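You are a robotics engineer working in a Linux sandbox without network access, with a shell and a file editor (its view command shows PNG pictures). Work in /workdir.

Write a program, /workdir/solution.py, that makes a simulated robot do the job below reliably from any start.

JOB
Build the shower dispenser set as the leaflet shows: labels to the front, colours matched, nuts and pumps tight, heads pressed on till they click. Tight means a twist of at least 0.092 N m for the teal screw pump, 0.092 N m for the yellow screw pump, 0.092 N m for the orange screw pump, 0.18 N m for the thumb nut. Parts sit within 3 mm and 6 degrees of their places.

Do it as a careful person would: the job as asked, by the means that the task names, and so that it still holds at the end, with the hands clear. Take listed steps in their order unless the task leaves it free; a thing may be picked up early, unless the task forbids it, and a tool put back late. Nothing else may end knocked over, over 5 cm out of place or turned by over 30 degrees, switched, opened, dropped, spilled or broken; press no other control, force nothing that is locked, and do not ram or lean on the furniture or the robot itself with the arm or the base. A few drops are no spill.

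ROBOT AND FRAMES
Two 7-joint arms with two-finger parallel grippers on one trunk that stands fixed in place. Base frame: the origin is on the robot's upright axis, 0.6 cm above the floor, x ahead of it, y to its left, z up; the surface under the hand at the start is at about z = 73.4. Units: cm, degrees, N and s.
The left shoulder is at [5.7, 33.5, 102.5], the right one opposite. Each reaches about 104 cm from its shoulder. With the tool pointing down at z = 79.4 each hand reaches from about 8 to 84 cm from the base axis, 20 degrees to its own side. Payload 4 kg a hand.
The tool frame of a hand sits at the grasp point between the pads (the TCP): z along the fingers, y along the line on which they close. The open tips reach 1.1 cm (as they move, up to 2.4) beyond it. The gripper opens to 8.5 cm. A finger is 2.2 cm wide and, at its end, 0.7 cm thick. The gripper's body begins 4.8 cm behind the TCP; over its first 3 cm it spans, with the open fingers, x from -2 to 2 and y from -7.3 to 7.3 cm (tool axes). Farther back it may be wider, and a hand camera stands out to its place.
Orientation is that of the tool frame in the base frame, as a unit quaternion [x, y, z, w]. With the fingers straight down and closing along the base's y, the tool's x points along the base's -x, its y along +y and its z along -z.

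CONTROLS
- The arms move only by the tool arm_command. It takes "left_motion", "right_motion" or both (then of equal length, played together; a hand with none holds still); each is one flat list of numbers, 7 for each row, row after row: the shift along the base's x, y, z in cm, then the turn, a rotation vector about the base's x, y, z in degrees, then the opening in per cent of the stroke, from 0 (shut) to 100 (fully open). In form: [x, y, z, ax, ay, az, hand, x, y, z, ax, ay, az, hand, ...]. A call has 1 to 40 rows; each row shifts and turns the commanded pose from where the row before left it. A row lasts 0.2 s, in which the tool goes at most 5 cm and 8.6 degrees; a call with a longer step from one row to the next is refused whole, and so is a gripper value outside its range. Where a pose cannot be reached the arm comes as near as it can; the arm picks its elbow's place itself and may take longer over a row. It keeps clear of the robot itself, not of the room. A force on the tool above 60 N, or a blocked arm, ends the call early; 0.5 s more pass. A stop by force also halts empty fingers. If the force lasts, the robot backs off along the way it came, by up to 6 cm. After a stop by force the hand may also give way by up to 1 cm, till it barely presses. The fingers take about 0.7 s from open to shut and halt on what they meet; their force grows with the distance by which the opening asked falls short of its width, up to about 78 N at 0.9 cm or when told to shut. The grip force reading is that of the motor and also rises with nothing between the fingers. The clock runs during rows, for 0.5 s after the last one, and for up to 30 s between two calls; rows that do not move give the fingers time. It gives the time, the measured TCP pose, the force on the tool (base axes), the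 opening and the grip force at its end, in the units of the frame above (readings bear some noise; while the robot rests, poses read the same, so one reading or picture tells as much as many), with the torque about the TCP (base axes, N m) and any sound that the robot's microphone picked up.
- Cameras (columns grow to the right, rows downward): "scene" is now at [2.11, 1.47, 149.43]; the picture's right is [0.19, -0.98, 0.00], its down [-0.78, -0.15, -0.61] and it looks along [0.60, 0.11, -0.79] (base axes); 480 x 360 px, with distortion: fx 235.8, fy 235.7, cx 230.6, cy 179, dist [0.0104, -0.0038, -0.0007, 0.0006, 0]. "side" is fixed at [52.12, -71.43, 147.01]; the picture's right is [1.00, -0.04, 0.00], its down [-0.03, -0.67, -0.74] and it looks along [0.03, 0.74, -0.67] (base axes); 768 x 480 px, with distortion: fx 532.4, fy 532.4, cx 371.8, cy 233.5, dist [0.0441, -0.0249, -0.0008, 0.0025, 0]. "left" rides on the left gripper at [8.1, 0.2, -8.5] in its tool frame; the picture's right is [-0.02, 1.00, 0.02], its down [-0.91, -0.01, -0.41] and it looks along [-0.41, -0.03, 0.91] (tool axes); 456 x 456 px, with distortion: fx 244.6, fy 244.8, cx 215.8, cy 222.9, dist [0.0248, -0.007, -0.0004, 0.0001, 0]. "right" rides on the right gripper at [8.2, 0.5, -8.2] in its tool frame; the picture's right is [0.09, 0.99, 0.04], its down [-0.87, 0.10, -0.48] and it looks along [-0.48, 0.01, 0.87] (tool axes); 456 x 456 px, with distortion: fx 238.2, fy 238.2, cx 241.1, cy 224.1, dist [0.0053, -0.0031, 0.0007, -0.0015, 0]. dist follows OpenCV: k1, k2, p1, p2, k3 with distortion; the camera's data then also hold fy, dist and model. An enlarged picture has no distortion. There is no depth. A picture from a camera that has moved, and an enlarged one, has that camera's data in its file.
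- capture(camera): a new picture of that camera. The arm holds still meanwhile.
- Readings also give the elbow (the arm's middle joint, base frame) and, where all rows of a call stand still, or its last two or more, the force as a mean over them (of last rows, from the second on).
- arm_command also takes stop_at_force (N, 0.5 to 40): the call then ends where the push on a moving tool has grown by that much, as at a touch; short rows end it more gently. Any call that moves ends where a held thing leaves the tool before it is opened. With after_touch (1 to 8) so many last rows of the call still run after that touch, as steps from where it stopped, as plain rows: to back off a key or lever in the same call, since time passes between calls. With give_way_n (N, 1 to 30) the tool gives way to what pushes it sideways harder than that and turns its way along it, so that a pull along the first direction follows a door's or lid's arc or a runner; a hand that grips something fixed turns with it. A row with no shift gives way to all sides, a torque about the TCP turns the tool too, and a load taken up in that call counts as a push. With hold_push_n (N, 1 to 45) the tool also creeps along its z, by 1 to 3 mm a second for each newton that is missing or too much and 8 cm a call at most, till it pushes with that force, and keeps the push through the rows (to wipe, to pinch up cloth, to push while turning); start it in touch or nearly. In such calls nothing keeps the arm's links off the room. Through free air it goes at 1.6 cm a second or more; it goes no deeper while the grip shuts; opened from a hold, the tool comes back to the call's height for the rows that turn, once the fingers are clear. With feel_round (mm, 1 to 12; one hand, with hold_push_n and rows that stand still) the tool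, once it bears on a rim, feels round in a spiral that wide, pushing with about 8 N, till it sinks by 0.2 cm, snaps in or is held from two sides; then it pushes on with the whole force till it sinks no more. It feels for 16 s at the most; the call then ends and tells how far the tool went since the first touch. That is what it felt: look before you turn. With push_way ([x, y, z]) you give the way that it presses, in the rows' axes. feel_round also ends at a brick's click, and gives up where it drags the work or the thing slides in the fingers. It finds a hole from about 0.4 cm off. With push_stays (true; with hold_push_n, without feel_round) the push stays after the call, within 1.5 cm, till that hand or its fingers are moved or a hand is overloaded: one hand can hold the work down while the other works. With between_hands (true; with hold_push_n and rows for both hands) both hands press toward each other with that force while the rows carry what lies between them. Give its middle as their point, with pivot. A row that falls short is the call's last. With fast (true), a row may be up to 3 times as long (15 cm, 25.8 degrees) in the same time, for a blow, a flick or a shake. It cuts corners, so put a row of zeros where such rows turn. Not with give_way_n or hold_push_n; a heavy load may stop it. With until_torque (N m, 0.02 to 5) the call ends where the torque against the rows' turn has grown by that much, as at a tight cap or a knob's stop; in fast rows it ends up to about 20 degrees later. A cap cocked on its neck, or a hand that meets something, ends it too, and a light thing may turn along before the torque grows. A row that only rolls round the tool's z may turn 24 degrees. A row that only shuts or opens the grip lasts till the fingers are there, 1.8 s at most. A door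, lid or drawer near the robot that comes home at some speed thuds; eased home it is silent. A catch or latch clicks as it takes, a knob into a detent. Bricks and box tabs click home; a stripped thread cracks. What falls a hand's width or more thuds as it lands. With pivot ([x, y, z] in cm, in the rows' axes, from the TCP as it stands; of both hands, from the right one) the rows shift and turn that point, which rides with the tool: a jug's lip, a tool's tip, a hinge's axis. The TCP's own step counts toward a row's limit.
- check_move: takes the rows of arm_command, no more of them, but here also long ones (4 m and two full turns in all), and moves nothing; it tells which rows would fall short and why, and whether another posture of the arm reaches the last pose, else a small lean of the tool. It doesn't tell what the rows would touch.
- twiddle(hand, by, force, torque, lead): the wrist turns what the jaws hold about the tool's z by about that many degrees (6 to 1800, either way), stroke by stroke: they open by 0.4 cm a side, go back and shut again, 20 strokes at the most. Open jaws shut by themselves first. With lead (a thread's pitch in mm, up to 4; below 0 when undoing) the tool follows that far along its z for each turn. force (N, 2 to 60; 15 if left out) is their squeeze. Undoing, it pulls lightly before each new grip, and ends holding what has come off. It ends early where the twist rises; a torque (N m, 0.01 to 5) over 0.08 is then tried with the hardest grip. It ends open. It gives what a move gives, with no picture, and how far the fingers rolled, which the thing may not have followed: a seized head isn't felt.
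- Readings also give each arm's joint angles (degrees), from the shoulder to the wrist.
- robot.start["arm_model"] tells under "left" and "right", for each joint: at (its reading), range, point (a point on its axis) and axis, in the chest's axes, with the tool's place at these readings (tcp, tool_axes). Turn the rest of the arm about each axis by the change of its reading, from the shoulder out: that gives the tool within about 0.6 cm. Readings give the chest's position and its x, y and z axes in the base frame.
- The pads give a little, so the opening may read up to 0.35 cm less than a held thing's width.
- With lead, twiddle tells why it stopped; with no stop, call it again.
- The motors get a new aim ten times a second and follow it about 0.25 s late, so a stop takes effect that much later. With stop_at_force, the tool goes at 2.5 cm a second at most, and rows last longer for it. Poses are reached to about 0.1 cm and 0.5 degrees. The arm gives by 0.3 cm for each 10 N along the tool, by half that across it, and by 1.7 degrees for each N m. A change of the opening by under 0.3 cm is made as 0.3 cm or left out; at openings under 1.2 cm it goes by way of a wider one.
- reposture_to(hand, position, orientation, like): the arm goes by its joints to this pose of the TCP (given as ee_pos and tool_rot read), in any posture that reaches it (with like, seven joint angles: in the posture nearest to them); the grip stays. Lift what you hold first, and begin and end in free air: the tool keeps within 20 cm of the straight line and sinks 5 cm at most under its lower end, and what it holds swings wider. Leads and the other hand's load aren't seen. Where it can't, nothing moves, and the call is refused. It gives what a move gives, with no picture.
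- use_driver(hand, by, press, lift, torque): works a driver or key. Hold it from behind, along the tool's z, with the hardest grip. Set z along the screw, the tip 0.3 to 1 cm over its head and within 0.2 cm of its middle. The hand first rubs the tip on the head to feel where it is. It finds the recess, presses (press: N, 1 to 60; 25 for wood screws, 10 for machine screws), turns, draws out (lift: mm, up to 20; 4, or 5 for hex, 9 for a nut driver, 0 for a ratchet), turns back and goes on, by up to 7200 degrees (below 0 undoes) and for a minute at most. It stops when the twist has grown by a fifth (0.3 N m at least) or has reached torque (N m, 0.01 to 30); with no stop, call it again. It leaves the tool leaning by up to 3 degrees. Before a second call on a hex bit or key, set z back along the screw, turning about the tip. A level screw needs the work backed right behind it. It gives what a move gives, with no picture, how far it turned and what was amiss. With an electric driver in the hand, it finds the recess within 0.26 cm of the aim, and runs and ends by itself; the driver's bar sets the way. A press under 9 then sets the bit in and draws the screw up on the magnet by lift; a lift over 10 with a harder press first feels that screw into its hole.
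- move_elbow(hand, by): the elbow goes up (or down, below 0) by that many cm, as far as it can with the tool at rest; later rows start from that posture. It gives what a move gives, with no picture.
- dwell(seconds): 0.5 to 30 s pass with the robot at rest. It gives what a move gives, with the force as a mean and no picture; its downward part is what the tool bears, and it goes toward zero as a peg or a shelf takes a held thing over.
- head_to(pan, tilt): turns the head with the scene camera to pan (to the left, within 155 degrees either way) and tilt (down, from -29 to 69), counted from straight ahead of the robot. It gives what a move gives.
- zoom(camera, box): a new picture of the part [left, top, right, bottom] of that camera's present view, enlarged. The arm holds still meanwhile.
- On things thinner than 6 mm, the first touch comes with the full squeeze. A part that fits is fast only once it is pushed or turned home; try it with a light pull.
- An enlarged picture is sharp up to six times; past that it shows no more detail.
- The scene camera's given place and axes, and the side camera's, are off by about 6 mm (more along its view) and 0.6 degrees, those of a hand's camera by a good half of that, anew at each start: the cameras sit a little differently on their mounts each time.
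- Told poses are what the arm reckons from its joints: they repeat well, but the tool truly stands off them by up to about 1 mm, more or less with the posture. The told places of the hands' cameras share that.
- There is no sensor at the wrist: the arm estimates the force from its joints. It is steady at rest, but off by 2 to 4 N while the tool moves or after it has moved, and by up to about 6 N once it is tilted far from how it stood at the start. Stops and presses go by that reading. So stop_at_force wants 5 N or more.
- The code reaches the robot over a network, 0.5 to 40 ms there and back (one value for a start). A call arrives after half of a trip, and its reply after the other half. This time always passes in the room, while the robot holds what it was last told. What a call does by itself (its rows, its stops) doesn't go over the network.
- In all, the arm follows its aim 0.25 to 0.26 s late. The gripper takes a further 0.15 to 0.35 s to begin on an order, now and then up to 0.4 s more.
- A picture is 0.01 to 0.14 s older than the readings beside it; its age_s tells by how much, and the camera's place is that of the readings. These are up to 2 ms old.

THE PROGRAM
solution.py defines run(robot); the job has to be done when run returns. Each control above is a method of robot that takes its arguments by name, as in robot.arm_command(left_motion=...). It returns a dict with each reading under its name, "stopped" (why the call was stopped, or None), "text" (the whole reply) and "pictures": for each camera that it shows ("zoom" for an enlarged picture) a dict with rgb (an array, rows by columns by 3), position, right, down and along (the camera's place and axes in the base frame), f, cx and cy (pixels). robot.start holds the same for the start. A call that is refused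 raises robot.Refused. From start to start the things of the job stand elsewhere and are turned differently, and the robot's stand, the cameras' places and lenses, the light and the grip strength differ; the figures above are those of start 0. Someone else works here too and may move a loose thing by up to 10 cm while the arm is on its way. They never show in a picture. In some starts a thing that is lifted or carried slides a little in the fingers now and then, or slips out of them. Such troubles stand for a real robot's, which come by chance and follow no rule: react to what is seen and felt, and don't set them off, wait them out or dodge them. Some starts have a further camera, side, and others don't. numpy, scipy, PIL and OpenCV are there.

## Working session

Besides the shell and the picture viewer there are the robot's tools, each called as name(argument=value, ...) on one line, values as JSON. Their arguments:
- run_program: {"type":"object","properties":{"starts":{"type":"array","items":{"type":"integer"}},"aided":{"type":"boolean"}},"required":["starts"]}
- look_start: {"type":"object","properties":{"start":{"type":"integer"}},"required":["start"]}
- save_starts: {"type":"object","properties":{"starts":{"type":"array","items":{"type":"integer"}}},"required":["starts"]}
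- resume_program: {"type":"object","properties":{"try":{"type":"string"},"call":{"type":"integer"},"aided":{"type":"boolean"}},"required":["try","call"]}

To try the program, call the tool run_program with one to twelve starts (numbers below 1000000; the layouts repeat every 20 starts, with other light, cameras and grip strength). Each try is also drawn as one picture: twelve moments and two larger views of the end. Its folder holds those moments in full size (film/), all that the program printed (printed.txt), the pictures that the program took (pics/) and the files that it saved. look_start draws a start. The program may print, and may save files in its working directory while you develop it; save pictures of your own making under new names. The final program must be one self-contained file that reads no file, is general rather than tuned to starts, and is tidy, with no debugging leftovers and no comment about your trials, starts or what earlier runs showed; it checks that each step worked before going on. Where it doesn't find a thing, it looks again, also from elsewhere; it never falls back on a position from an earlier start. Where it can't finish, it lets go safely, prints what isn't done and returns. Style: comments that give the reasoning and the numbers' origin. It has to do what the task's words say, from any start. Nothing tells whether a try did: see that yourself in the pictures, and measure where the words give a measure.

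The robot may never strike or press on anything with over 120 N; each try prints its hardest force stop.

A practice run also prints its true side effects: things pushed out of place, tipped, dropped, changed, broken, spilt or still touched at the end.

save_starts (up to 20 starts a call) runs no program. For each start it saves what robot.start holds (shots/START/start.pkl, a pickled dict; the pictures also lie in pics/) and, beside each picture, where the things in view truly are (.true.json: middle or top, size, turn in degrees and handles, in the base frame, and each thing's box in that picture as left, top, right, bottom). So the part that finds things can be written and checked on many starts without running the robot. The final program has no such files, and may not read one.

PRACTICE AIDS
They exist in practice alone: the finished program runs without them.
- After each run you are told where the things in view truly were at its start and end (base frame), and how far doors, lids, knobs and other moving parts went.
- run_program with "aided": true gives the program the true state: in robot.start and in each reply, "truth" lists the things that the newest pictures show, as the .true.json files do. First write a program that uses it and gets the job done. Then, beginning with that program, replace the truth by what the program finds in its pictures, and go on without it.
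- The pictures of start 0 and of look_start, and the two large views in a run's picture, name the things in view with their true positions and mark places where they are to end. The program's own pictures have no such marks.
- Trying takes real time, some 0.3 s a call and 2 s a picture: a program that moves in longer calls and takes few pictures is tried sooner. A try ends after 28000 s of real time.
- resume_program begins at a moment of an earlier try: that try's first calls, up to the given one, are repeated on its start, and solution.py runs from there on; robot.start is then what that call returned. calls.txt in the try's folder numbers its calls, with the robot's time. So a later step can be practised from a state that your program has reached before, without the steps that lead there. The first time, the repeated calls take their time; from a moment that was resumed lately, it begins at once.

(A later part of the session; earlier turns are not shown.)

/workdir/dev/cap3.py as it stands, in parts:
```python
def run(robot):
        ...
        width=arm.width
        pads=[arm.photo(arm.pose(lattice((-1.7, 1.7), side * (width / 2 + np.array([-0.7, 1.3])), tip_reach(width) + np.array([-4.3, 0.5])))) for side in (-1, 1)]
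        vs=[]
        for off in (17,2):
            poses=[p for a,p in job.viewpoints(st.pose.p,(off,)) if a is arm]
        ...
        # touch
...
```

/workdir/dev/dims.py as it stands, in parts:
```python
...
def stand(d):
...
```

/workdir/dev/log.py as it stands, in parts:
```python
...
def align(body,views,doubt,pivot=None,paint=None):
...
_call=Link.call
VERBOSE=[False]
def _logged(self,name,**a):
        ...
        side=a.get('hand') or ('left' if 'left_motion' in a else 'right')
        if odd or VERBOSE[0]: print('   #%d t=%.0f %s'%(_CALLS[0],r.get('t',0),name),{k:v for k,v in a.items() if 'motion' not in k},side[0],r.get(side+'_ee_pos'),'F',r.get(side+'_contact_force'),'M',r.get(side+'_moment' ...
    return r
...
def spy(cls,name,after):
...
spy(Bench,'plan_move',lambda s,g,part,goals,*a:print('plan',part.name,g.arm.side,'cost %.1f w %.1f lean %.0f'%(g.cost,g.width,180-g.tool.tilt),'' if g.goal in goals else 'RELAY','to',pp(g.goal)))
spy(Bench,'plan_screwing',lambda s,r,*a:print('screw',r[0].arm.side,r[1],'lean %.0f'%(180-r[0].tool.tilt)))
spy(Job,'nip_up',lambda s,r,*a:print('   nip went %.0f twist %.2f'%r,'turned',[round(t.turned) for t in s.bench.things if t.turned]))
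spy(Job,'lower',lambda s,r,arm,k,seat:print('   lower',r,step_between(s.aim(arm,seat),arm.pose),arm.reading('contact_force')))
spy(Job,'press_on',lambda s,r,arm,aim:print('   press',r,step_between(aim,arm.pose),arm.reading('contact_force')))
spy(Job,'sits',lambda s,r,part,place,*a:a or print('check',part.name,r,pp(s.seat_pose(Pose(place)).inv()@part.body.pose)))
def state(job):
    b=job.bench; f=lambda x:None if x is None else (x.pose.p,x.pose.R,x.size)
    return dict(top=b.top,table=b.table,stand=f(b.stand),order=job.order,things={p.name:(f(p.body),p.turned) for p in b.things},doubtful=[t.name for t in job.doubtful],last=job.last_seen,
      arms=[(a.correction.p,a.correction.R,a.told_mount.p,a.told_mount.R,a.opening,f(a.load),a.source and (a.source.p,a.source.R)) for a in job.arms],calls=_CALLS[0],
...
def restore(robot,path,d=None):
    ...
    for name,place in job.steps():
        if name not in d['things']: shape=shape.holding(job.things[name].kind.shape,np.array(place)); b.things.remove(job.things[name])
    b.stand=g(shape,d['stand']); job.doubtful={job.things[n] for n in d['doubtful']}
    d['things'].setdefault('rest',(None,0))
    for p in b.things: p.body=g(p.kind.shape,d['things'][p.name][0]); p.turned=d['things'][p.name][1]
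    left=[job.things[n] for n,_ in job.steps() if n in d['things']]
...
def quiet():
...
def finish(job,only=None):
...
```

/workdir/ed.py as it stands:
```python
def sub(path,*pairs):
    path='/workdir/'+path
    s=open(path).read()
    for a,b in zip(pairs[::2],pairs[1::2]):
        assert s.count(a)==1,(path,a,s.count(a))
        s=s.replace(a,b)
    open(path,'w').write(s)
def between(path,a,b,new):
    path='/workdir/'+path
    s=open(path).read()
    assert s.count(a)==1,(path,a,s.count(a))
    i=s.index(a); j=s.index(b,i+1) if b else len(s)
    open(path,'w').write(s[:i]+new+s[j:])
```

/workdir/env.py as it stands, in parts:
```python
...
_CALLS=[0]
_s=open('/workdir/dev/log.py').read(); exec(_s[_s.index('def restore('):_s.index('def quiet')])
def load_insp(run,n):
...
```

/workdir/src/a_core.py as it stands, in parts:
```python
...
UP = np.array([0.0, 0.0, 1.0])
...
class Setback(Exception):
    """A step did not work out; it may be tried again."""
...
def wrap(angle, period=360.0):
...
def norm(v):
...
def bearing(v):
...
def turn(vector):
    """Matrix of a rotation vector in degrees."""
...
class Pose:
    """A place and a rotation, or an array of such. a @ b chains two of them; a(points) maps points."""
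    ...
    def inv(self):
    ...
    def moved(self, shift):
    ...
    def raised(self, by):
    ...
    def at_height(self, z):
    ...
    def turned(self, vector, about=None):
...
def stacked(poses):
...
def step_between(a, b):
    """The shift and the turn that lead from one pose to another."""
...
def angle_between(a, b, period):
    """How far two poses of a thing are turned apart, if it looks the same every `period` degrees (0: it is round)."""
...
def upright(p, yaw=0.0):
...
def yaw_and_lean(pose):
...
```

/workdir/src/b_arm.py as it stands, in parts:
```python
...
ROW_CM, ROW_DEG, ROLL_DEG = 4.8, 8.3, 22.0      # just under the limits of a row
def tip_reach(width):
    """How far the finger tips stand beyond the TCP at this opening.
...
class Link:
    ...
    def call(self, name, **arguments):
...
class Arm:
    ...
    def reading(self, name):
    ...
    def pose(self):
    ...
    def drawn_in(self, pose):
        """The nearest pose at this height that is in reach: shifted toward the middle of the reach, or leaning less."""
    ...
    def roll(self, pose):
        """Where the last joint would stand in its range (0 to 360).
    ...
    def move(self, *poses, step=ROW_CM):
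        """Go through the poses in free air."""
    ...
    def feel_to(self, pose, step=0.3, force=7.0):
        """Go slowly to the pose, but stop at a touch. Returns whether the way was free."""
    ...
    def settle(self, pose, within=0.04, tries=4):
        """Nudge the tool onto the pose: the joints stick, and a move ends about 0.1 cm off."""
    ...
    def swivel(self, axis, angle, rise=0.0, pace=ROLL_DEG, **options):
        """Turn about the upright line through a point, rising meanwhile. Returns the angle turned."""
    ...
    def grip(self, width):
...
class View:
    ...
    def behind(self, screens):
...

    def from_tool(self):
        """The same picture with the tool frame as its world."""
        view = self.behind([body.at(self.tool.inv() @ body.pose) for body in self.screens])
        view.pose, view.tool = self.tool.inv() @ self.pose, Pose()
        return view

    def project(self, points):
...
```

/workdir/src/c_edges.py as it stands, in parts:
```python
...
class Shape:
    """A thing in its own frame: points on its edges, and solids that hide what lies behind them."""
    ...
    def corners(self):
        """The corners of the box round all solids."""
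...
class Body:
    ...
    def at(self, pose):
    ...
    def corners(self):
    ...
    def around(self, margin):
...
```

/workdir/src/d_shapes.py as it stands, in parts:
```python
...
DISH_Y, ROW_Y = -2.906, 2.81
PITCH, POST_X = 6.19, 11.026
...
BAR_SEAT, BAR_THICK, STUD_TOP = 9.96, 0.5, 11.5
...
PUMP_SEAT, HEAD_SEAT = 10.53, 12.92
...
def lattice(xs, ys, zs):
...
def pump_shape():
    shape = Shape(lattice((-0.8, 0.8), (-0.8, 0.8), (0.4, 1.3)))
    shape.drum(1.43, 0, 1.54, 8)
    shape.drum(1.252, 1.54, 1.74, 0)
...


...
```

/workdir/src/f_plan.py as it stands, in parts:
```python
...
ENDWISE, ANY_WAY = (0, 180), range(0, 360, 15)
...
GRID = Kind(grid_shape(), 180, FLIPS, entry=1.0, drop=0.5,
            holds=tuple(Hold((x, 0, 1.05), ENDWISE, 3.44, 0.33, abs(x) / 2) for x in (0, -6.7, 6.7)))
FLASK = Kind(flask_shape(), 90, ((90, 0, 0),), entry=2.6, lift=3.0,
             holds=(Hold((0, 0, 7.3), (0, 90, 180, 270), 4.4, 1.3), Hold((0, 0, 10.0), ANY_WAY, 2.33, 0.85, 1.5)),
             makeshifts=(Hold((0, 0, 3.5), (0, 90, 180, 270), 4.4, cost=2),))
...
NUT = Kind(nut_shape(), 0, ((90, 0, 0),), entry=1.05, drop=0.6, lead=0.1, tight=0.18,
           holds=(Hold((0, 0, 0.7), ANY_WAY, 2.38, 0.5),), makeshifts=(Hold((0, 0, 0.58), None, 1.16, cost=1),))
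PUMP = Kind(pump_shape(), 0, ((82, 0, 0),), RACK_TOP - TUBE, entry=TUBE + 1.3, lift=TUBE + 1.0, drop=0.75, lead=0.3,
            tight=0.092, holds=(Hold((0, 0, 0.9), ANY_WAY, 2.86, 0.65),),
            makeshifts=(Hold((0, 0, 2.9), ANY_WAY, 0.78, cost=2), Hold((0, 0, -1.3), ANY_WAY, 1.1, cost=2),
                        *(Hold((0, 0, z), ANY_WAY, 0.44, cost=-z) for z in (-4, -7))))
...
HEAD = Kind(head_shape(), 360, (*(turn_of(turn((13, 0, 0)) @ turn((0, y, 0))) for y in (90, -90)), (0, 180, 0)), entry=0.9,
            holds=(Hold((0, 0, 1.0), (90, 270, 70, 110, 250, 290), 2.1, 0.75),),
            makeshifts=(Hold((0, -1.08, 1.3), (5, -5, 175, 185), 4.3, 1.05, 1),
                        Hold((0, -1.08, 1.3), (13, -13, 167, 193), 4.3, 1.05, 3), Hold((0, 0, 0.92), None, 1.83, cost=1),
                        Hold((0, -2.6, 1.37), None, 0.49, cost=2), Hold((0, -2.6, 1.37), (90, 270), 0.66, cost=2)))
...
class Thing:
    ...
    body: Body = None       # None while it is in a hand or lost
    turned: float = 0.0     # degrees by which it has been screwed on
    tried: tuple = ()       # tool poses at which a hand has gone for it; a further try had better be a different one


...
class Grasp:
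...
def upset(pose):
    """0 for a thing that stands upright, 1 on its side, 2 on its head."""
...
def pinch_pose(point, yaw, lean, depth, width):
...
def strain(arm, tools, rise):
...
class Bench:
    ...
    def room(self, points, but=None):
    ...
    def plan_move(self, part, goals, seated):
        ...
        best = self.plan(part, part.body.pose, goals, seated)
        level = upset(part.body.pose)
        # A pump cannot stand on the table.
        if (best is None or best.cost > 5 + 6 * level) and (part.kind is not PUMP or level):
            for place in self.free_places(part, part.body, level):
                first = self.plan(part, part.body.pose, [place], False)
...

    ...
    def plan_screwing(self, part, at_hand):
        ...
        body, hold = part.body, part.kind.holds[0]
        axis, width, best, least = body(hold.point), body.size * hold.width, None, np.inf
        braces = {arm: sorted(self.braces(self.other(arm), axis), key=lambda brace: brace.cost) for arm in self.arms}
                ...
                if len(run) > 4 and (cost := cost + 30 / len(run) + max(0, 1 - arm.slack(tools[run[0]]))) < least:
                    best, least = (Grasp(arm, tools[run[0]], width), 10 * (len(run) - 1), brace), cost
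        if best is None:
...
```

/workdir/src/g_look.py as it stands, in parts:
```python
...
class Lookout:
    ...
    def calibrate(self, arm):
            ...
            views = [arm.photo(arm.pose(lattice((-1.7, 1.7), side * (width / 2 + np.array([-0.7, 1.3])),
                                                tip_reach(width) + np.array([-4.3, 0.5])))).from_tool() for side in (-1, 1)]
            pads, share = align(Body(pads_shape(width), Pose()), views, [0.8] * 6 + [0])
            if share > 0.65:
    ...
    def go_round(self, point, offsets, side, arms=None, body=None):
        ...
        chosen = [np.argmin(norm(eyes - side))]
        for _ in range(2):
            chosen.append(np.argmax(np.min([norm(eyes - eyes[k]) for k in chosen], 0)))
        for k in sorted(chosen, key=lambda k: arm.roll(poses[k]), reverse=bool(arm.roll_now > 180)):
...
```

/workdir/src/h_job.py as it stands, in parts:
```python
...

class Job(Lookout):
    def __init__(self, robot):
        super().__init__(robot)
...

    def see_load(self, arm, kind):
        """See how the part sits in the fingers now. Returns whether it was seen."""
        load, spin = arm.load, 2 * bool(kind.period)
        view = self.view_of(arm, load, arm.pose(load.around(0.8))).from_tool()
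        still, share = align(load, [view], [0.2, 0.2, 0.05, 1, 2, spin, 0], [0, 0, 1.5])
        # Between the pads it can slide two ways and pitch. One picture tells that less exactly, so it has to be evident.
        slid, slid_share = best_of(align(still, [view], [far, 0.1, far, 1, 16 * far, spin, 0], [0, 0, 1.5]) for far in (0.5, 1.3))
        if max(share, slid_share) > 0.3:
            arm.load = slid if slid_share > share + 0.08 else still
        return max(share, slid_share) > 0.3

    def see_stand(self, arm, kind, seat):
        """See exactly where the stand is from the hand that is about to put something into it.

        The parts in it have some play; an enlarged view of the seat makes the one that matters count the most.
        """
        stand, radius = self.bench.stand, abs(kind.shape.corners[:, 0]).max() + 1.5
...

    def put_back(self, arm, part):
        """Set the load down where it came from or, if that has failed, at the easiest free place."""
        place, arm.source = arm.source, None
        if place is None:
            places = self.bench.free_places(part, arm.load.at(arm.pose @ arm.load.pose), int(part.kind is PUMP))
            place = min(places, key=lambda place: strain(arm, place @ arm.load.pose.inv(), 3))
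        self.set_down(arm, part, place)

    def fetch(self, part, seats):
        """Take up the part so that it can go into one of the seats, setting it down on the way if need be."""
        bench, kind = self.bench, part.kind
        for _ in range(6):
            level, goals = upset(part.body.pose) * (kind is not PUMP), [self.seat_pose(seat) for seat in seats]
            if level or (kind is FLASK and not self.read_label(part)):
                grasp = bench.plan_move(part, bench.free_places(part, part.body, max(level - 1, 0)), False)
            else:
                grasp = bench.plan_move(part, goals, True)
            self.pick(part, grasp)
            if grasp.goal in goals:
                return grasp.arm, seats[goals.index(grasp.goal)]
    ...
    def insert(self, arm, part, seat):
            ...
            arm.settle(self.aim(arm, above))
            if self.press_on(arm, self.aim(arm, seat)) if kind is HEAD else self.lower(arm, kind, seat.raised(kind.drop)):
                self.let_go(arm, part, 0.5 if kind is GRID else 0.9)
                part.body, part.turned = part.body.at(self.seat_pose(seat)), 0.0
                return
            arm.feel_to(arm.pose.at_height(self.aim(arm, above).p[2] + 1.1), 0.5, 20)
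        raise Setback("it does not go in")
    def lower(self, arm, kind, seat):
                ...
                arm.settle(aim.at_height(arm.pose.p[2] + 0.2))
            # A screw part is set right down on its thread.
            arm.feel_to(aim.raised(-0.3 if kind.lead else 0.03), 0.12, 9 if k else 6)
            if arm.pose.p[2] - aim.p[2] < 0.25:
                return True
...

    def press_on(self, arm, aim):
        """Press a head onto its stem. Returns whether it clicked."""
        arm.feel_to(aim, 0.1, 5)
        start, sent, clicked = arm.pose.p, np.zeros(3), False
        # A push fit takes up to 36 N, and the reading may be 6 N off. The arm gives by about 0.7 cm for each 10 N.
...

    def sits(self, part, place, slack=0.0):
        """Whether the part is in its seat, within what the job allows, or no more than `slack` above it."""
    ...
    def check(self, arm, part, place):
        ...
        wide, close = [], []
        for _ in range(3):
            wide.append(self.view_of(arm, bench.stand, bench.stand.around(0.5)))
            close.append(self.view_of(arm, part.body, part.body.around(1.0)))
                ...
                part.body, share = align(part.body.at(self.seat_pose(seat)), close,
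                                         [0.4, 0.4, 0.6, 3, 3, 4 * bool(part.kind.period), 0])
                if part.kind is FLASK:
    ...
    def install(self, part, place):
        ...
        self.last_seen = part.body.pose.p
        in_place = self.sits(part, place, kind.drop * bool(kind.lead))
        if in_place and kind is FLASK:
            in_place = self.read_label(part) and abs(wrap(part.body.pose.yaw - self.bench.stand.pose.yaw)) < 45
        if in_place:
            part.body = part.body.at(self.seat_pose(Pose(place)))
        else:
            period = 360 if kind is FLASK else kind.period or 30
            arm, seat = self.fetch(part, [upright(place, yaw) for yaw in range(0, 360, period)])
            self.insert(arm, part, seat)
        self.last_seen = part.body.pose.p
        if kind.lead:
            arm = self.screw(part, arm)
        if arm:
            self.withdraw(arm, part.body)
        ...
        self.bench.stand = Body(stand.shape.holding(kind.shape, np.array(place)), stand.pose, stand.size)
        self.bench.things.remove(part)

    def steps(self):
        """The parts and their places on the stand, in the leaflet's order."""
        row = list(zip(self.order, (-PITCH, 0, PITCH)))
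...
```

```bash
cd /workdir && grep -n "def braces\|def plan_screwing\|def other\|in_the_way\|knobs" src/*.py && grep -n "def screw\|def nip_up\|press = " src/h_job.py && ls runs | tail -3
```

```text
src/f_plan.py:156:        self.knobs = {}         # the widths of the round things that stand out over the bar, by their x on the stand
src/f_plan.py:158:    def other(self, arm):
src/f_plan.py:225:        in_the_way = arm_balls(other, other.pose, other.width)
src/f_plan.py:235:                              [gap_between(arm_balls(arm, pose, arm.width), in_the_way) for pose in path])
src/f_plan.py:334:    def braces(self, arm, axis):
src/f_plan.py:336:        for x, width in self.knobs.items():
src/f_plan.py:345:    def plan_screwing(self, part, at_hand):
164:    def screw(self, part, at_hand):
207:    def nip_up(self, arm, axis, room, width, enough):
213:        press = np.array([0, 0, -0.6, 0, 0, 0])     # about 9 N
024_start117
024_start118
025_start6
```

```bash
cd /workdir && cat > dev/x6.py <<'E'
def run(robot):
    job=restore(robot,'/workdir/runs/024_start113/state_orange_head.pkl'); b=job.bench; arm=job.arms[0]
    def show(tag):
        T=job.link.call('capture',camera='left').get('truth',[])
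        print(tag,'yaw %.1f'%yaw_and_lean(arm.pose)[0],'w',arm.width,'F',arm.reading('contact_force'),'Mz',arm.twist,[(t['name'][:11],t['yaw'],t['foot_top_z'][1]) for t in T if 'teal' in t['name'] or 'stand' in t['name']])
    seat=job.seat_pose(Pose((-PITCH,ROW_Y,HEAD_SEAT))); w=2.1*b.stand.size
    tools=[pinch_pose(seat.p+1.05*UP,seat.yaw+y,0,0.75,w) for y in (90,270)]
    tool=min(tools,key=lambda t:abs(arm.roll(t)-180))
    job.travel(arm,tool.raised(5)); arm.grip(w+1.5); arm.feel_to(tool); arm.settle(tool); show('open')
    arm.grip(w-0.2); show('grip')
    for d in (-4,-4,-4,4,4,4,4,4):
        arm.swivel(arm.pose.p,d); show(d)
    arm.grip(w+1.5); show('open')
E
./mk x6
```

```text
(no output)
```

resume_program(try="024_start113", call=1220, aided=true)

```text
start 113: the program ran to its end; ended at 2939 s after 27 calls; force stops 0; side effects: the hand isn't clear of disp teal head; picture: runs/026_start113/film.png
truly, at the start (base frame, cm): dispenser stand middle [49.7, 5.4, 80.8], turned -101.0 degrees; shampoo refill flask middle [70.0, 38.4, 80.4], turned -96.0 degrees; conditioner refill flask middle [37.4, 17.7, 80.4], turned -69.0 degrees; shower gel refill flask middle [55.6, 36.6, 80.4], turned 16.0 degrees; lock bar middle [47.2, 39.9, 76.2], turned -72.0 degrees; drip dish middle [67.2, 5.3, 75.3], turned -108.0 degrees; bamboo drip grid middle [33.2, 0.3, 75.3], turned 71.0 degrees; thumb nut middle [29.5, -20.8, 75.2], turned -56.0 degrees; thumb nut middle [30.4, -30.0, 75.2], turned -112.0 degrees; teal screw pump middle [62.6, -29.5, 82.4], turned -141.0 degrees; yellow screw pump middle [61.1, -16.4, 82.4], turned -163.0 degrees; orange screw pump middle [61.8, -22.9, 82.4], turned -74.0 degrees; teal pump head middle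 [45.5, -19.1, 75.6], turned 119.0 degrees; yellow pump head middle [35.4, -33.3, 75.6], turned -132.0 degrees; orange pump head middle [41.0, -22.9, 75.6], turned -135.0 degrees; lock bar rest middle [47.1, 39.6, 75.3], turned -76.0 degrees
truly, at the end (base frame, cm): dispenser stand middle [49.8, 5.4, 80.8], turned -101.0 degrees; shampoo refill flask middle [54.0, 11.4, 81.4], turned -100.0 degrees; conditioner refill flask middle [52.7, 4.9, 81.4], turned 78.0 degrees; shower gel refill flask middle [51.4, -1.6, 81.4], turned -102.0 degrees; lock bar middle [52.7, 4.8, 85.5], turned 79.0 degrees; drip dish middle [46.6, 6.1, 76.4], turned -101.0 degrees; bamboo drip grid middle [46.7, 6.0, 76.8], turned 79.0 degrees; thumb nut middle [55.0, 16.4, 86.4], turned -154.0 degrees; thumb nut middle [50.4, -6.7, 86.4], turned 32.0 degrees; teal screw pump middle [54.0, 11.4, 83.1], turned -88.0 degrees; yellow screw pump middle [52.7, 4.9, 83.0], turned 171.0 degrees; orange screw pump middle [51.4, -1.6, 83.0], turned -39.0 degrees; teal pump head middle [52.8, 11.2, 89.4], turned -84.0 degrees; yellow pump head middle [51.6, 5.1, 89.4], turned -101.0 degrees; orange pump head middle [50.2, -1.4, 89.4], turned -102.0 degrees; leaflet middle [82.8, 2.0, 88.6], turned -99.0 degrees
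open yaw 168.6 w 3.76 F [-1.1 -0.6 -0.7] Mz 0.14 [('dispenser s', -101.0, 86.9), ('teal screw ', -106.0, 89.4), ('teal pump h', -102.0, 90.4)]
grip yaw 168.6 w 2.28 F [-1.  -0.6 -0.6] Mz 0.14 [('dispenser s', -101.0, 86.9), ('teal screw ', -106.0, 89.4), ('teal pump h', -102.0, 90.4)]
-4 yaw 164.8 w 2.28 F [-0.9  0.8 -0.3] Mz 0.13 [('dispenser s', -101.0, 86.9), ('teal screw ', -107.0, 89.4), ('teal pump h', -103.0, 90.4)]
-4 yaw 160.9 w 2.28 F [-1.8  0.8 -0.1] Mz 0.15 [('dispenser s', -101.0, 86.9), ('teal screw ', -107.0, 89.4), ('teal pump h', -103.0, 90.4)]
-4 yaw 156.8 w 2.24 F [-2.2  0.6 -1.1] Mz 0.02 [('dispenser s', -101.0, 86.9), ('teal screw ', -107.0, 89.4), ('teal pump h', -103.0, 90.4)]
4 yaw 160.5 w 2.24 F [-1.7 -0.2 -1.3] Mz 0.06 [('dispenser s', -101.0, 86.9), ('teal screw ', -103.0, 89.4), ('teal pump h', -100.0, 90.4)]
4 yaw 164.6 w 2.24 F [-0.8  0.7 -1. ] Mz 0.04 [('dispenser s', -101.0, 86.9), ('teal screw ', -99.0, 89.4), ('teal pump h', -96.0, 90.4)]
4 yaw 168.5 w 2.24 F [-1.6  0.5 -0.3] Mz -0.04 [('dispenser s', -101.0, 86.9), ('teal screw ', -96.0, 89.4), ('teal pump h', -92.0, 90.4)]
4 yaw 172.5 w 2.24 F [-1.3  0.6 -0.9] Mz -0.03 [('dispenser s', -101.0, 86.9), ('teal screw ', -92.0, 89.4), ('teal pump h', -88.0, 90.4)]
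4 yaw 176.7 w 2.24 F [-1.3  0.1 -1.1] Mz 0.11 [('dispenser s', -101.0, 86.9), ('teal screw ', -87.0, 89.4), ('teal pump h', -83.0, 90.4)]
open yaw 176.7 w 3.8 F [-1.4  0.  -1.2] Mz 0.17 [('dispenser s', -101.0, 86.9), ('teal screw ', -88.0, 89.4), ('teal pump h', -84.0, 90.4)]
```

```bash
cd /workdir && python - <<'E'
from ed import *
between('src/f_plan.py','    def braces(self, arm, axis):','    def plan_screwing','''    def braces(self, arm, axis):
        """Ways for the arm to keep the stand from turning about this axis: its fingers astride a neck, nut or pump far off.

        They don't grip, which could work a tight part loose, so they have to stand roughly across the bar.
        """
        yaws = self.stand.pose.yaw + np.add.outer(ENDWISE, range(-48, 49, 12)).ravel()
        for x, width in self.knobs.items():
            point, width = self.stand((x, ROW_Y, BAR_SEAT + BAR_THICK + 0.8)), self.stand.size * width
            tools = stacked([pinch_pose(point, yaw, lean, 0.5, width) for yaw in yaws for lean in range(-60, 61, 10)])
            costs = strain(arm, tools, 5) + abs(tools.R[:, :, 1] @ self.stand.pose.R[:, 0])
            for k in np.flatnonzero(np.isfinite(costs) & (norm(point - axis) > 9)):
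                cost = costs[k] + self.cramping(tools[k], width + 1.2, 4, None)
                if np.isfinite(cost):
                    yield Grasp(arm, tools[k], width, cost / 4 + 10 / norm(point - axis))

''')
E
(python t33.py $(seq -s, 0 19) > /tmp/a.txt 2>&1 &  python t33.py $(seq -s, 20 69) > /tmp/b.txt 2>&1; wait); cat /tmp/a.txt; grep -c . /tmp/b.txt; grep "NO\|[lr][0-9][0-9]/" /tmp/b.txt
```

```text
0 [64. 10.] 15 r260/0+17/20 l150/4+21/10 r90/0+12/20 l250/0+12/30 l260/0+18/30 5s
1 [49.  5.] 8 r260/0+18/10 l260/0+23/10 r260/0+18/10 l240/0+12/20 l260/0+18/10 6s
2 [55.  2.] 82 r260/0+17/10 l260/0+22/0 r260/0+17/10 l260/0+12/40 l260/0+17/10 7s
3 [58. -5.] -64 l260/0+18/10 r260/0+22/0 l260/0+18/10 r260/0+12/40 r260/0+18/10 6s
4 [61. 13.] 163 l140/8+20/50 l260/0+23/20 l260/0+19/30 l260/0+13/40 l80/0+18/30 5s
5 [59.  7.] 123 r260/0+17/10 l260/0+22/0 r260/0+17/10 r260/0+12/40 l260/0+17/10 6s
6 [48.  9.] -91 l260/0+18/0 r260/0+23/0 l260/0+18/0 r260/0+13/40 r260/0+18/0 7s
7 [66. 22.] -71 l260/0+17/30 l100/0+20/60 l260/0+17/30 l260/0+12/50 r40/23+17/0 4s
8 [50. 13.] 16 r260/0+17/10 l260/0+22/10 r260/0+17/10 l240/0+11/20 l260/0+17/10 5s
9 [57. -5.] -93 l260/0+18/0 r260/0+24/0 l260/0+18/0 r260/0+13/30 r260/0+18/0 6s
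10 [45. -1.] -15 l260/0+17/10 r260/0+21/0 l260/0+17/10 l250/0+12/30 r260/0+17/10 6s
11 [51. 13.] -93 l260/0+18/10 r260/0+22/0 l260/0+17/10 l260/0+12/40 r260/0+18/10 7s
12 [62.  8.] -93 l260/0+17/10 r260/0+21/0 l260/0+17/10 l260/0+12/40 r260/0+17/10 5s
13 [50.  5.] -101 l260/0+18/0 r260/0+24/0 l260/0+18/0 l260/0+13/30 r260/0+18/0 7s
14 [47.  5.] -99 l260/0+18/0 r260/0+23/0 l260/0+18/0 l260/0+13/30 r260/0+18/0 7s
15 [52. 21.] -70 l260/0+17/10 r260/0+22/0 l260/0+17/10 l260/0+12/40 r140/4+17/0 5s
16 [54.  0.] 7 r260/0+17/10 l260/0+22/10 r260/0+17/20 l230/0+11/20 l260/0+18/20 6s
17 [62.  4.] 179 l90/12+19/30 l260/0+23/20 l260/0+19/20 l260/0+13/30 r60/0+18/30 6s
18 [61. 23.] -7 l80/0+18/30 l260/0+24/30 l140/23+18/40 l260/0+12/30 l260/0+19/30 4s
19 [59. 14.] 87 r260/0+18/0 l260/0+23/0 r260/0+18/0 l260/0+12/30 l260/0+18/0 6s
50
25 [68. 25.] -166 l100/12+18/40 l260/12+21/50 l260/0+17/20 l260/0+12/40 r70/23+17/20 3s
32 [68. 25.] -99 l260/0+18/40 l210/0+20/60 l260/0+17/30 l260/0+12/40 r40/23+17/0 3s
34 [68. -8.] -11 l70/0+18/40 r80/23+24/30 l70/0+18/40 r260/0+13/30 r120/17+19/40 6s
38 [56. -8.] -170 r260/0+19/30 r260/0+23/10 r260/0+19/30 l260/0+12/30 r70/0+18/30 6s
39 [68.  8.] 22 r260/0+13/60 l110/12+23/10 r70/0+18/30 l260/0+12/30 l260/0+18/10 5s
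49 [68. 25.] 170 l120/17+20/60 l260/0+23/40 l260/0+20/50 l260/0+13/40 r70/23+18/30 3s
54 [68. 25.] -13 l90/0+18/40 l90/12+25/50 l150/23+18/50 l250/0+13/40 l260/0+20/50 3s
59 [68. 25.] -41 l260/0+13/60 l120/12+22/60 l60/0+17/50 l260/0+13/60 l260/0+20/60 3s
63 [68. 25.] 59 l90/0+16/60 l260/0+22/10 r80/23+18/0 l260/0+12/40 l260/0+18/30 5s
```

```bash
cd /workdir && python - <<'E'
from ed import *
between('src/h_job.py','    def screw(self, part, at_hand):','    def sits(','''    def straddle(self, grasp):
        """Lower the open fingers over a neck, a nut or a pump in the stand."""
        grasp.arm.grip(grasp.width + 1.2)
        if not (grasp.arm.feel_to(grasp.tool) or grasp.arm.feel_to(grasp.tool)):
            raise Setback("a finger met something on the way down")

    def screw(self, part, seat, at_hand):
        """Turn the part home, while the other hand keeps the light stand from turning along. Returns the arm that did it."""
        proud = max(0, part.body.pose.p[2] - seat.p[2])
        grasp, stroke, brace = self.bench.plan_screwing(part, proud, at_hand)
        arm, helper = grasp.arm, brace.arm
        if arm is at_hand and min(arm.pose.tilt, grasp.tool.tilt) > 177:
            arm.move(grasp.tool)
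        else:
            if at_hand:
                self.withdraw(at_hand, part.body)
            self.travel(arm, arm.drawn_in(grasp.tool.at_height(part.body.corners[:, 2].max() + 3.2)))
            believed = part.body.pose.p
            self.look(arm, part, 0.5, 0)
            grasp.tool = grasp.tool.moved(part.body.pose.p - believed)
            self.straddle(grasp)
        self.cruise(helper, helper.drawn_in(brace.tool.raised(4)))
        self.straddle(brace)
        helper.grip(brace.width + 0.6)
        self.turn_home(part, grasp, stroke, proud)
        helper.grip(brace.width + 1.2)
        helper.feel_to(helper.drawn_in(brace.tool.raised(4)), 0.5, 15)
        self.park(helper)
        return arm

    def turn_home(self, part, grasp, stroke, proud):
        """Screw the part, which stands `proud` over its seat, down in strokes, till two in a row find it tight."""
        arm, lead, twists = grasp.arm, part.kind.lead * part.body.size, [0.0]
        lowest, home = grasp.tool.raised(-proud), part.body.pose.raised(-proud)
        # The thread may need up to two turns to catch, and the pads may slip on the way.
        for _ in range(int((360 * proud / lead + 900) / (stroke - NIP)) + 5):
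            arm.settle(lowest.raised(proud), 0.06, 2)
            idle, axis = arm.twist, home.p if lowest.tilt < 179 else arm.pose.p
            arm.grip(grasp.width - 0.35)
            angle, pace = (stroke, ROLL_DEG) if proud > lead else (stroke - NIP, 10)
            went = -arm.swivel(axis, -angle, -min(proud, lead * angle / 360), pace, until_torque=0.4)
            proud = max(0, proud - lead * went / 360)
            part.body = part.body.at(home.raised(proud))
            if proud == 0 or went < angle - NIP:
                went += self.nip_up(arm, axis, idle + part.kind.tight + 0.3)
            wound = arm.twist
            arm.grip(grasp.width + 0.8)
            twists.append(wound - arm.twist)
            if min(twists[-2:]) > part.kind.tight + 0.08:
                return
            arm.swivel(axis, went)
        raise Setback("it does not get tight")

    def nip_up(self, arm, axis, enough):
        """With the hardest grip, turn on in small steps till the twist reads `enough`. Returns the angle turned."""
        went = 0.0
        arm.grip(0)
        for _ in range(NIP // 2):
            if arm.twist > enough:
                break
            went -= arm.swivel(axis, -2)
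        return went

''')
sub('src/h_job.py','''class Job(Lookout):
''','''NIP = 14        # degrees at the end of a stroke that are kept for trying whether a screw part is tight


class Job(Lookout):
''','''            if self.press_on(arm, self.aim(arm, seat)) if kind is HEAD else self.lower(arm, kind, seat.raised(kind.drop)):
                self.let_go(arm, part, 0.5 if kind is GRID else 0.9)
                part.body, part.turned = part.body.at(self.seat_pose(seat)), 0.0
                return
''','''            if self.press_on(arm, seat) if kind is HEAD else self.lower(arm, kind, seat.raised(kind.drop)):
                proud = (arm.pose.p[2] - self.aim(arm, seat).p[2]) * bool(kind.lead)
                self.let_go(arm, part, 0.5 if kind is GRID else 0.9)
                part.body, part.fast = part.body.at(self.seat_pose(seat).raised(proud)), kind is HEAD
                return
''','''        for _ in range(2):
            if not self.see_load(arm, kind):''','''        for _ in range(3):
            if not self.see_load(arm, kind):''','''            # A screw part is set right down on its thread.
            arm.feel_to(aim.raised(-0.3 if kind.lead else 0.03), 0.12, 9 if k else 6)
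            if arm.pose.p[2] - aim.p[2] < 0.25:''','''            # A screw part is set right down on its thread; a pump's may begin up to a lead higher.
            arm.feel_to(aim.raised(-0.3 if kind.lead else 0.03), 0.12, 9 if k else 6)
            if arm.pose.p[2] - aim.p[2] < (0.6 if kind is PUMP else 0.25):''','''    def press_on(self, arm, aim):
        """Press a head onto its stem. Returns whether it clicked."""
        arm.feel_to(aim, 0.1, 5)
''','''    def press_on(self, arm, seat):
        """Press a head onto its stem. Returns whether it clicked."""
        arm.feel_to(self.aim(arm, seat), 0.1, 5)
        # Once it has clicked it turns only with the pump, so its spout has to point the right way first.
        self.see_load(arm, HEAD)
        aim = self.aim(arm, seat)
        if angle_between(aim, arm.pose, 360) > 3 or norm((aim.p - arm.pose.p)[:2]) > 0.25:
            return False
''','''        in_place = self.sits(part, place, kind.drop * bool(kind.lead))
        if in_place and kind is FLASK:
            in_place = self.read_label(part) and abs(wrap(part.body.pose.yaw - self.bench.stand.pose.yaw)) < 45
        if in_place:
            part.body = part.body.at(self.seat_pose(Pose(place)))
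        else:
            period = 360 if kind is FLASK else kind.period or 30
            arm, seat = self.fetch(part, [upright(place, yaw) for yaw in range(0, 360, period)])
            self.insert(arm, part, seat)
        self.last_seen = part.body.pose.p
        if kind.lead:
            arm = self.screw(part, arm)
''','''        # Pulling at a part that is fast would lift the whole stand.
        part.fast = part.fast and norm(part.body.pose.p - self.bench.stand(place)) < 1.5
        in_place = part.fast or self.sits(part, place, (kind.drop + kind.lead) * bool(kind.lead))
        if in_place and kind is FLASK:
            in_place = self.read_label(part) and abs(wrap(part.body.pose.yaw - self.bench.stand.pose.yaw)) < 45
        if in_place:
            part.body = part.body.at(self.seat_pose(Pose(place)).at_height(part.body.pose.p[2]))
        else:
            period = 360 if kind is FLASK else kind.period or 30
            arm, seat = self.fetch(part, [upright(place, yaw) for yaw in range(0, 360, period)])
            self.insert(arm, part, seat)
        self.last_seen = part.body.pose.p
        if kind.lead:
            arm = self.screw(part, self.seat_pose(Pose(place)), arm)
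''','''        self.bench.things.remove(part)
''','''        self.bench.things.remove(part)
        if kind in (FLASK, NUT, PUMP):
            self.bench.knobs[place[0]] = kind.holds[-1].width
''','''            part.body = part.body.at(home.raised(proud))
''','''            part.body, part.fast = part.body.at(home.raised(proud)), True
''','''                                         [0.4, 0.4, 0.6, 3, 3, 4 * bool(part.kind.period), 0])''','''                                         [0.4, 0.4, 0.6, 3, 3, 25 if part.kind is HEAD else 4 * bool(part.kind.period), 0])''')
between('src/h_job.py','    def see_load(self, arm, kind):','    def see_stand','''    def see_load(self, arm, kind):
        """See how the part sits in the fingers now. Returns whether it was seen."""
        # The fit is made in a frame between the pads, with y along the closing line and z along the part's axis.
        frame = Pose([0, 0, 1.5], turn([0, bearing(arm.load.pose.R[[2, 0], 2]), 0]))
        view = self.view_of(arm, arm.load, arm.pose(arm.load.around(0.8)))
        views, load = [view.within(view.tool @ frame)], arm.load.at(frame.inv() @ arm.load.pose)
        # Flat sides lie square on the pads, but what is held by a round neck or body can spin.
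        spin = 20 if kind in (HEAD, FLASK) and arm.width < 3 else 2 * bool(kind.period)
        still, share = align(load, views, [0.2, 0.2, 0.05, 1, 2, spin, 0], np.zeros(3))
        # Between the pads it can slide two ways and pitch. One picture tells that less exactly, so it has to be evident.
        slid, slid_share = best_of(align(still, views, [far, 0.1, far, 1, 16 * far, spin, 0], np.zeros(3)) for far in (0.5, 1.3))
        if max(share, slid_share) > 0.3:
            arm.load = load.at(frame @ (slid if slid_share > share + 0.05 else still).pose)
        return max(share, slid_share) > 0.3

''')
between('src/h_job.py','    def put_back(self, arm, part):','    def fetch','''    def put_back(self, arm, part):
        """Set the load down where it came from or, if that has failed, at the easiest free place."""
        bench, (place, arm.source) = self.bench, (arm.source, None)

        def is_clear(pose):
            return bench.room(pose(arm.load(arm.load.shape.samples[:, :3]))).min() > 0.3

        # It has to come straight up out of whatever it is in; if it doesn't, it is left there.
        rise = next(by for by in itertools.count() if is_clear(arm.pose.raised(by)))
        if rise:
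            arm.feel_to(arm.pose.raised(rise + 0.5), 0.5, 20)
        if not is_clear(arm.pose):
            return self.let_go(arm, part)
        if place is None:
            places = bench.free_places(part, arm.load.at(arm.pose @ arm.load.pose), int(part.kind is PUMP))
            place = min(places, key=lambda place: strain(arm, place @ arm.load.pose.inv(), 3))
        self.set_down(arm, part, place)

''')
sub('src/f_plan.py','''    turned: float = 0.0     # degrees by which it has been screwed on
''','''    fast: bool = False      # whether it has clicked or been screwed on
''','''    def plan_screwing(self, part, at_hand):
        """The grasp at the start of a stroke round the part's axis, the stroke's angle, and the other hand's brace."""
''','''    def plan_screwing(self, part, proud, at_hand):
        """For a part that has `proud` cm to go: the grasp at the start of a stroke, the stroke's angle, and the other hand's brace."""
''','''axis, width, best, least = body(hold.point), body.size''','''axis, width, best, least = body(hold.point) - proud * UP, body.size''',
'''(Grasp(arm, tools[run[0]], width), 10''','''(Grasp(arm, tools[run[0]].raised(proud), width), 10''',
'''        level = upset(part.body.pose)
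        # A pump cannot stand on the table.
        if (best is None or best.cost > 5 + 6 * level) and (part.kind is not PUMP or level):
''','''        level = max(upset(part.body.pose), part.kind is PUMP)       # a pump cannot stand on the table
        if best is None or best.cost > 5 + 6 * level:
''')
sub('src/b_arm.py','''    def from_tool(self):
        """The same picture with the tool frame as its world."""
        view = self.behind([body.at(self.tool.inv() @ body.pose) for body in self.screens])
        view.pose, view.tool = self.tool.inv() @ self.pose, Pose()
        return view
''','''    def within(self, frame):
        """The same picture with this frame as its world."""
        view = self.behind([body.at(frame.inv() @ body.pose) for body in self.screens])
        view.pose, view.tool = frame.inv() @ self.pose, frame.inv() @ self.tool
        return view
''')
sub('src/g_look.py','''                                                tip_reach(width) + np.array([-4.3, 0.5])))).from_tool() for side in (-1, 1)]
''','''                                                tip_reach(width) + np.array([-4.3, 0.5])))) for side in (-1, 1)]
            views = [view.within(view.tool) for view in views]
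''')
sub('src/d_shapes.py','''    shape = Shape(lattice((-0.8, 0.8), (-0.8, 0.8), (0.4, 1.3)))
''','''    shape = Shape(np.vstack([lattice((-0.88, 0.88), (-0.88, 0.88), [0.5]), lattice((-0.7, 0.7), (-0.7, 0.7), [1.5])]))
''')
sub('dev/log.py','''spy(Bench,'plan_screwing',lambda s,r,*a:print('screw',r[0].arm.side,r[1],'lean %.0f'%(180-r[0].tool.tilt)))
spy(Job,'nip_up',lambda s,r,*a:print('   nip went %.0f twist %.2f'%r,'turned',[round(t.turned) for t in s.bench.things if t.turned]))
''','''spy(Bench,'plan_screwing',lambda s,r,part,proud,a:print('screw',r[0].arm.side,r[1],'lean %.0f'%(180-r[0].tool.tilt),'proud %.2f'%proud,'brace %.0f/%.0f'%(norm(r[2].tool.p-r[0].tool.p),180-r[2].tool.tilt)))
_th=Job.turn_home
def _turn_home(s,part,grasp,*a):
    arm=grasp.arm; sw,gr=arm.swivel,arm.grip; tot=[0]
    def yaws():
        T=s.link.now.get('truth') or []
        return ''.join('<%.0f>'%t['yaw'] for t in T if 'stand' in t['name'] or (('nut' in t['name'] or 'screw' in t['name']) and norm(np.array(t['centre'][:2])-part.body.pose.p[:2])<1))
    def swivel(axis,angle,*b,**k):
        r=sw(axis,angle,*b,**k); tot[0]-=r*(angle<0)
        if angle<0: print('%.0f%s:%.2f%s'%(-r,'!'*bool(s.link.now['stopped']),arm.twist,yaws()),end=' ')
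        return r
    def grip(w):
        t=arm.twist; r=gr(w)
        if w>grasp.width: print('| open %.2f D=%.2f total %.0f'%(arm.twist,t-arm.twist,tot[0]))
        else: print('   tw[%.2f]'%t if w else 'H%.2f'%arm.twist,end=' ')
        return r
    arm.swivel,arm.grip=swivel,grip; QUIET[0]=True
    try: _th(s,part,grasp,*a)
    finally: del arm.swivel,arm.grip; QUIET[0]=False
Job.turn_home=_turn_home
''','VERBOSE=[False]','VERBOSE=[False]; QUIET=[False]',"        if odd or VERBOSE[0]:","        if (odd and not (QUIET[0] and 'torque' in odd[0] and len(odd)==1)) or VERBOSE[0]:",
"lambda s,r,arm,aim:print('   press',r,step_between(aim,arm.pose)","lambda s,r,arm,seat:print('   press',r,step_between(s.aim(arm,seat),arm.pose)",
"(f(p.body),p.turned)","(f(p.body),p.fast)","p.turned=d['things'][p.name][1]","p.fast=bool(d['things'][p.name][1])",
"b.things.remove(job.things[name])\n","b.things.remove(job.things[name])\n        if name not in d['things'] and job.things[name].kind in (FLASK,NUT,PUMP): b.knobs[place[0]]=job.things[name].kind.holds[-1].width\n")
E
cat > dev/x7.py <<'E'
def run(robot):
    quiet(); finish(restore(robot,'/workdir/runs/024_start105/state_lock_bar.pkl'))
E
grep "saved lock_bar" runs/024_start105/log.txt; grep -n "from_tool\|\.turned\b[^(]" src/*.py; ./mk x7
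```

```text
== saved lock_bar call 211 t 353.3
```

resume_program(try="024_start105", call=211, aided=true)

```text
start 105: the program ran to its end; ended at 1774 s after 743 calls; force stops 0; side effects: none; picture: runs/027_start105/film.png
truly, at the start (base frame, cm): dispenser stand middle [59.3, 7.0, 79.9], turned 123.0 degrees; shampoo refill flask middle [69.8, 35.5, 79.6], turned 84.0 degrees; conditioner refill flask middle [84.6, 36.5, 79.6], turned -123.0 degrees; shower gel refill flask middle [49.4, 30.1, 79.6], turned -162.0 degrees; lock bar middle [58.2, 35.7, 75.9], turned 112.0 degrees; drip dish middle [40.9, 17.8, 75.0], turned -93.0 degrees; bamboo drip grid middle [40.4, -9.6, 75.0], turned -94.0 degrees; thumb nut middle [44.8, -14.8, 74.9], turned 62.0 degrees; thumb nut middle [43.8, -29.3, 74.9], turned 170.0 degrees; teal screw pump middle [70.6, -21.7, 81.4], turned 8.0 degrees; yellow screw pump middle [67.7, -27.0, 81.4], turned 61.0 degrees; orange screw pump middle [64.7, -32.3, 81.4], turned 71.0 degrees; teal pump head middle [51.4, -27.6, 75.2], turned -105.0 degrees; yellow pump head middle [51.0, -18.8, 75.2], turned -68.0 degrees; orange pump head middle [50.4, -23.3, 75.2], turned -56.0 degrees; pump rack middle [67.7, -27.0, 79.1], turned -119.0 degrees
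truly, at the end (base frame, cm): dispenser stand middle [59.7, 6.9, 79.9], turned 110.0 degrees; shampoo refill flask middle [59.2, 0.2, 80.5], turned 109.0 degrees; conditioner refill flask middle [57.1, 5.9, 80.5], turned 109.0 degrees; shower gel refill flask middle [55.0, 11.6, 80.5], turned 110.0 degrees; lock bar middle [57.2, 5.9, 84.3], turned 111.0 degrees; drip dish middle [62.5, 7.9, 75.9], turned -69.0 degrees; bamboo drip grid middle [62.5, 8.0, 76.3], turned -69.0 degrees; thumb nut middle [60.9, -4.2, 85.1], turned -178.0 degrees; thumb nut middle [53.4, 16.1, 85.1], turned -71.0 degrees; teal screw pump middle [59.2, 0.2, 82.0], turned -63.0 degrees; yellow screw pump middle [57.1, 5.9, 82.0], turned -161.0 degrees; orange screw pump middle [55.0, 11.6, 82.0], turned -90.0 degrees; teal pump head middle [60.3, 0.6, 87.8], turned 111.0 degrees; yellow pump head middle [58.2, 6.3, 87.9], turned 111.0 degrees; orange pump head middle [56.0, 12.0, 87.8], turned 110.0 degrees; lock bar rest middle [58.5, 35.9, 75.0], turned -82.0 degrees
DONE ['teal pump: it does not get tight'] 2336s
```

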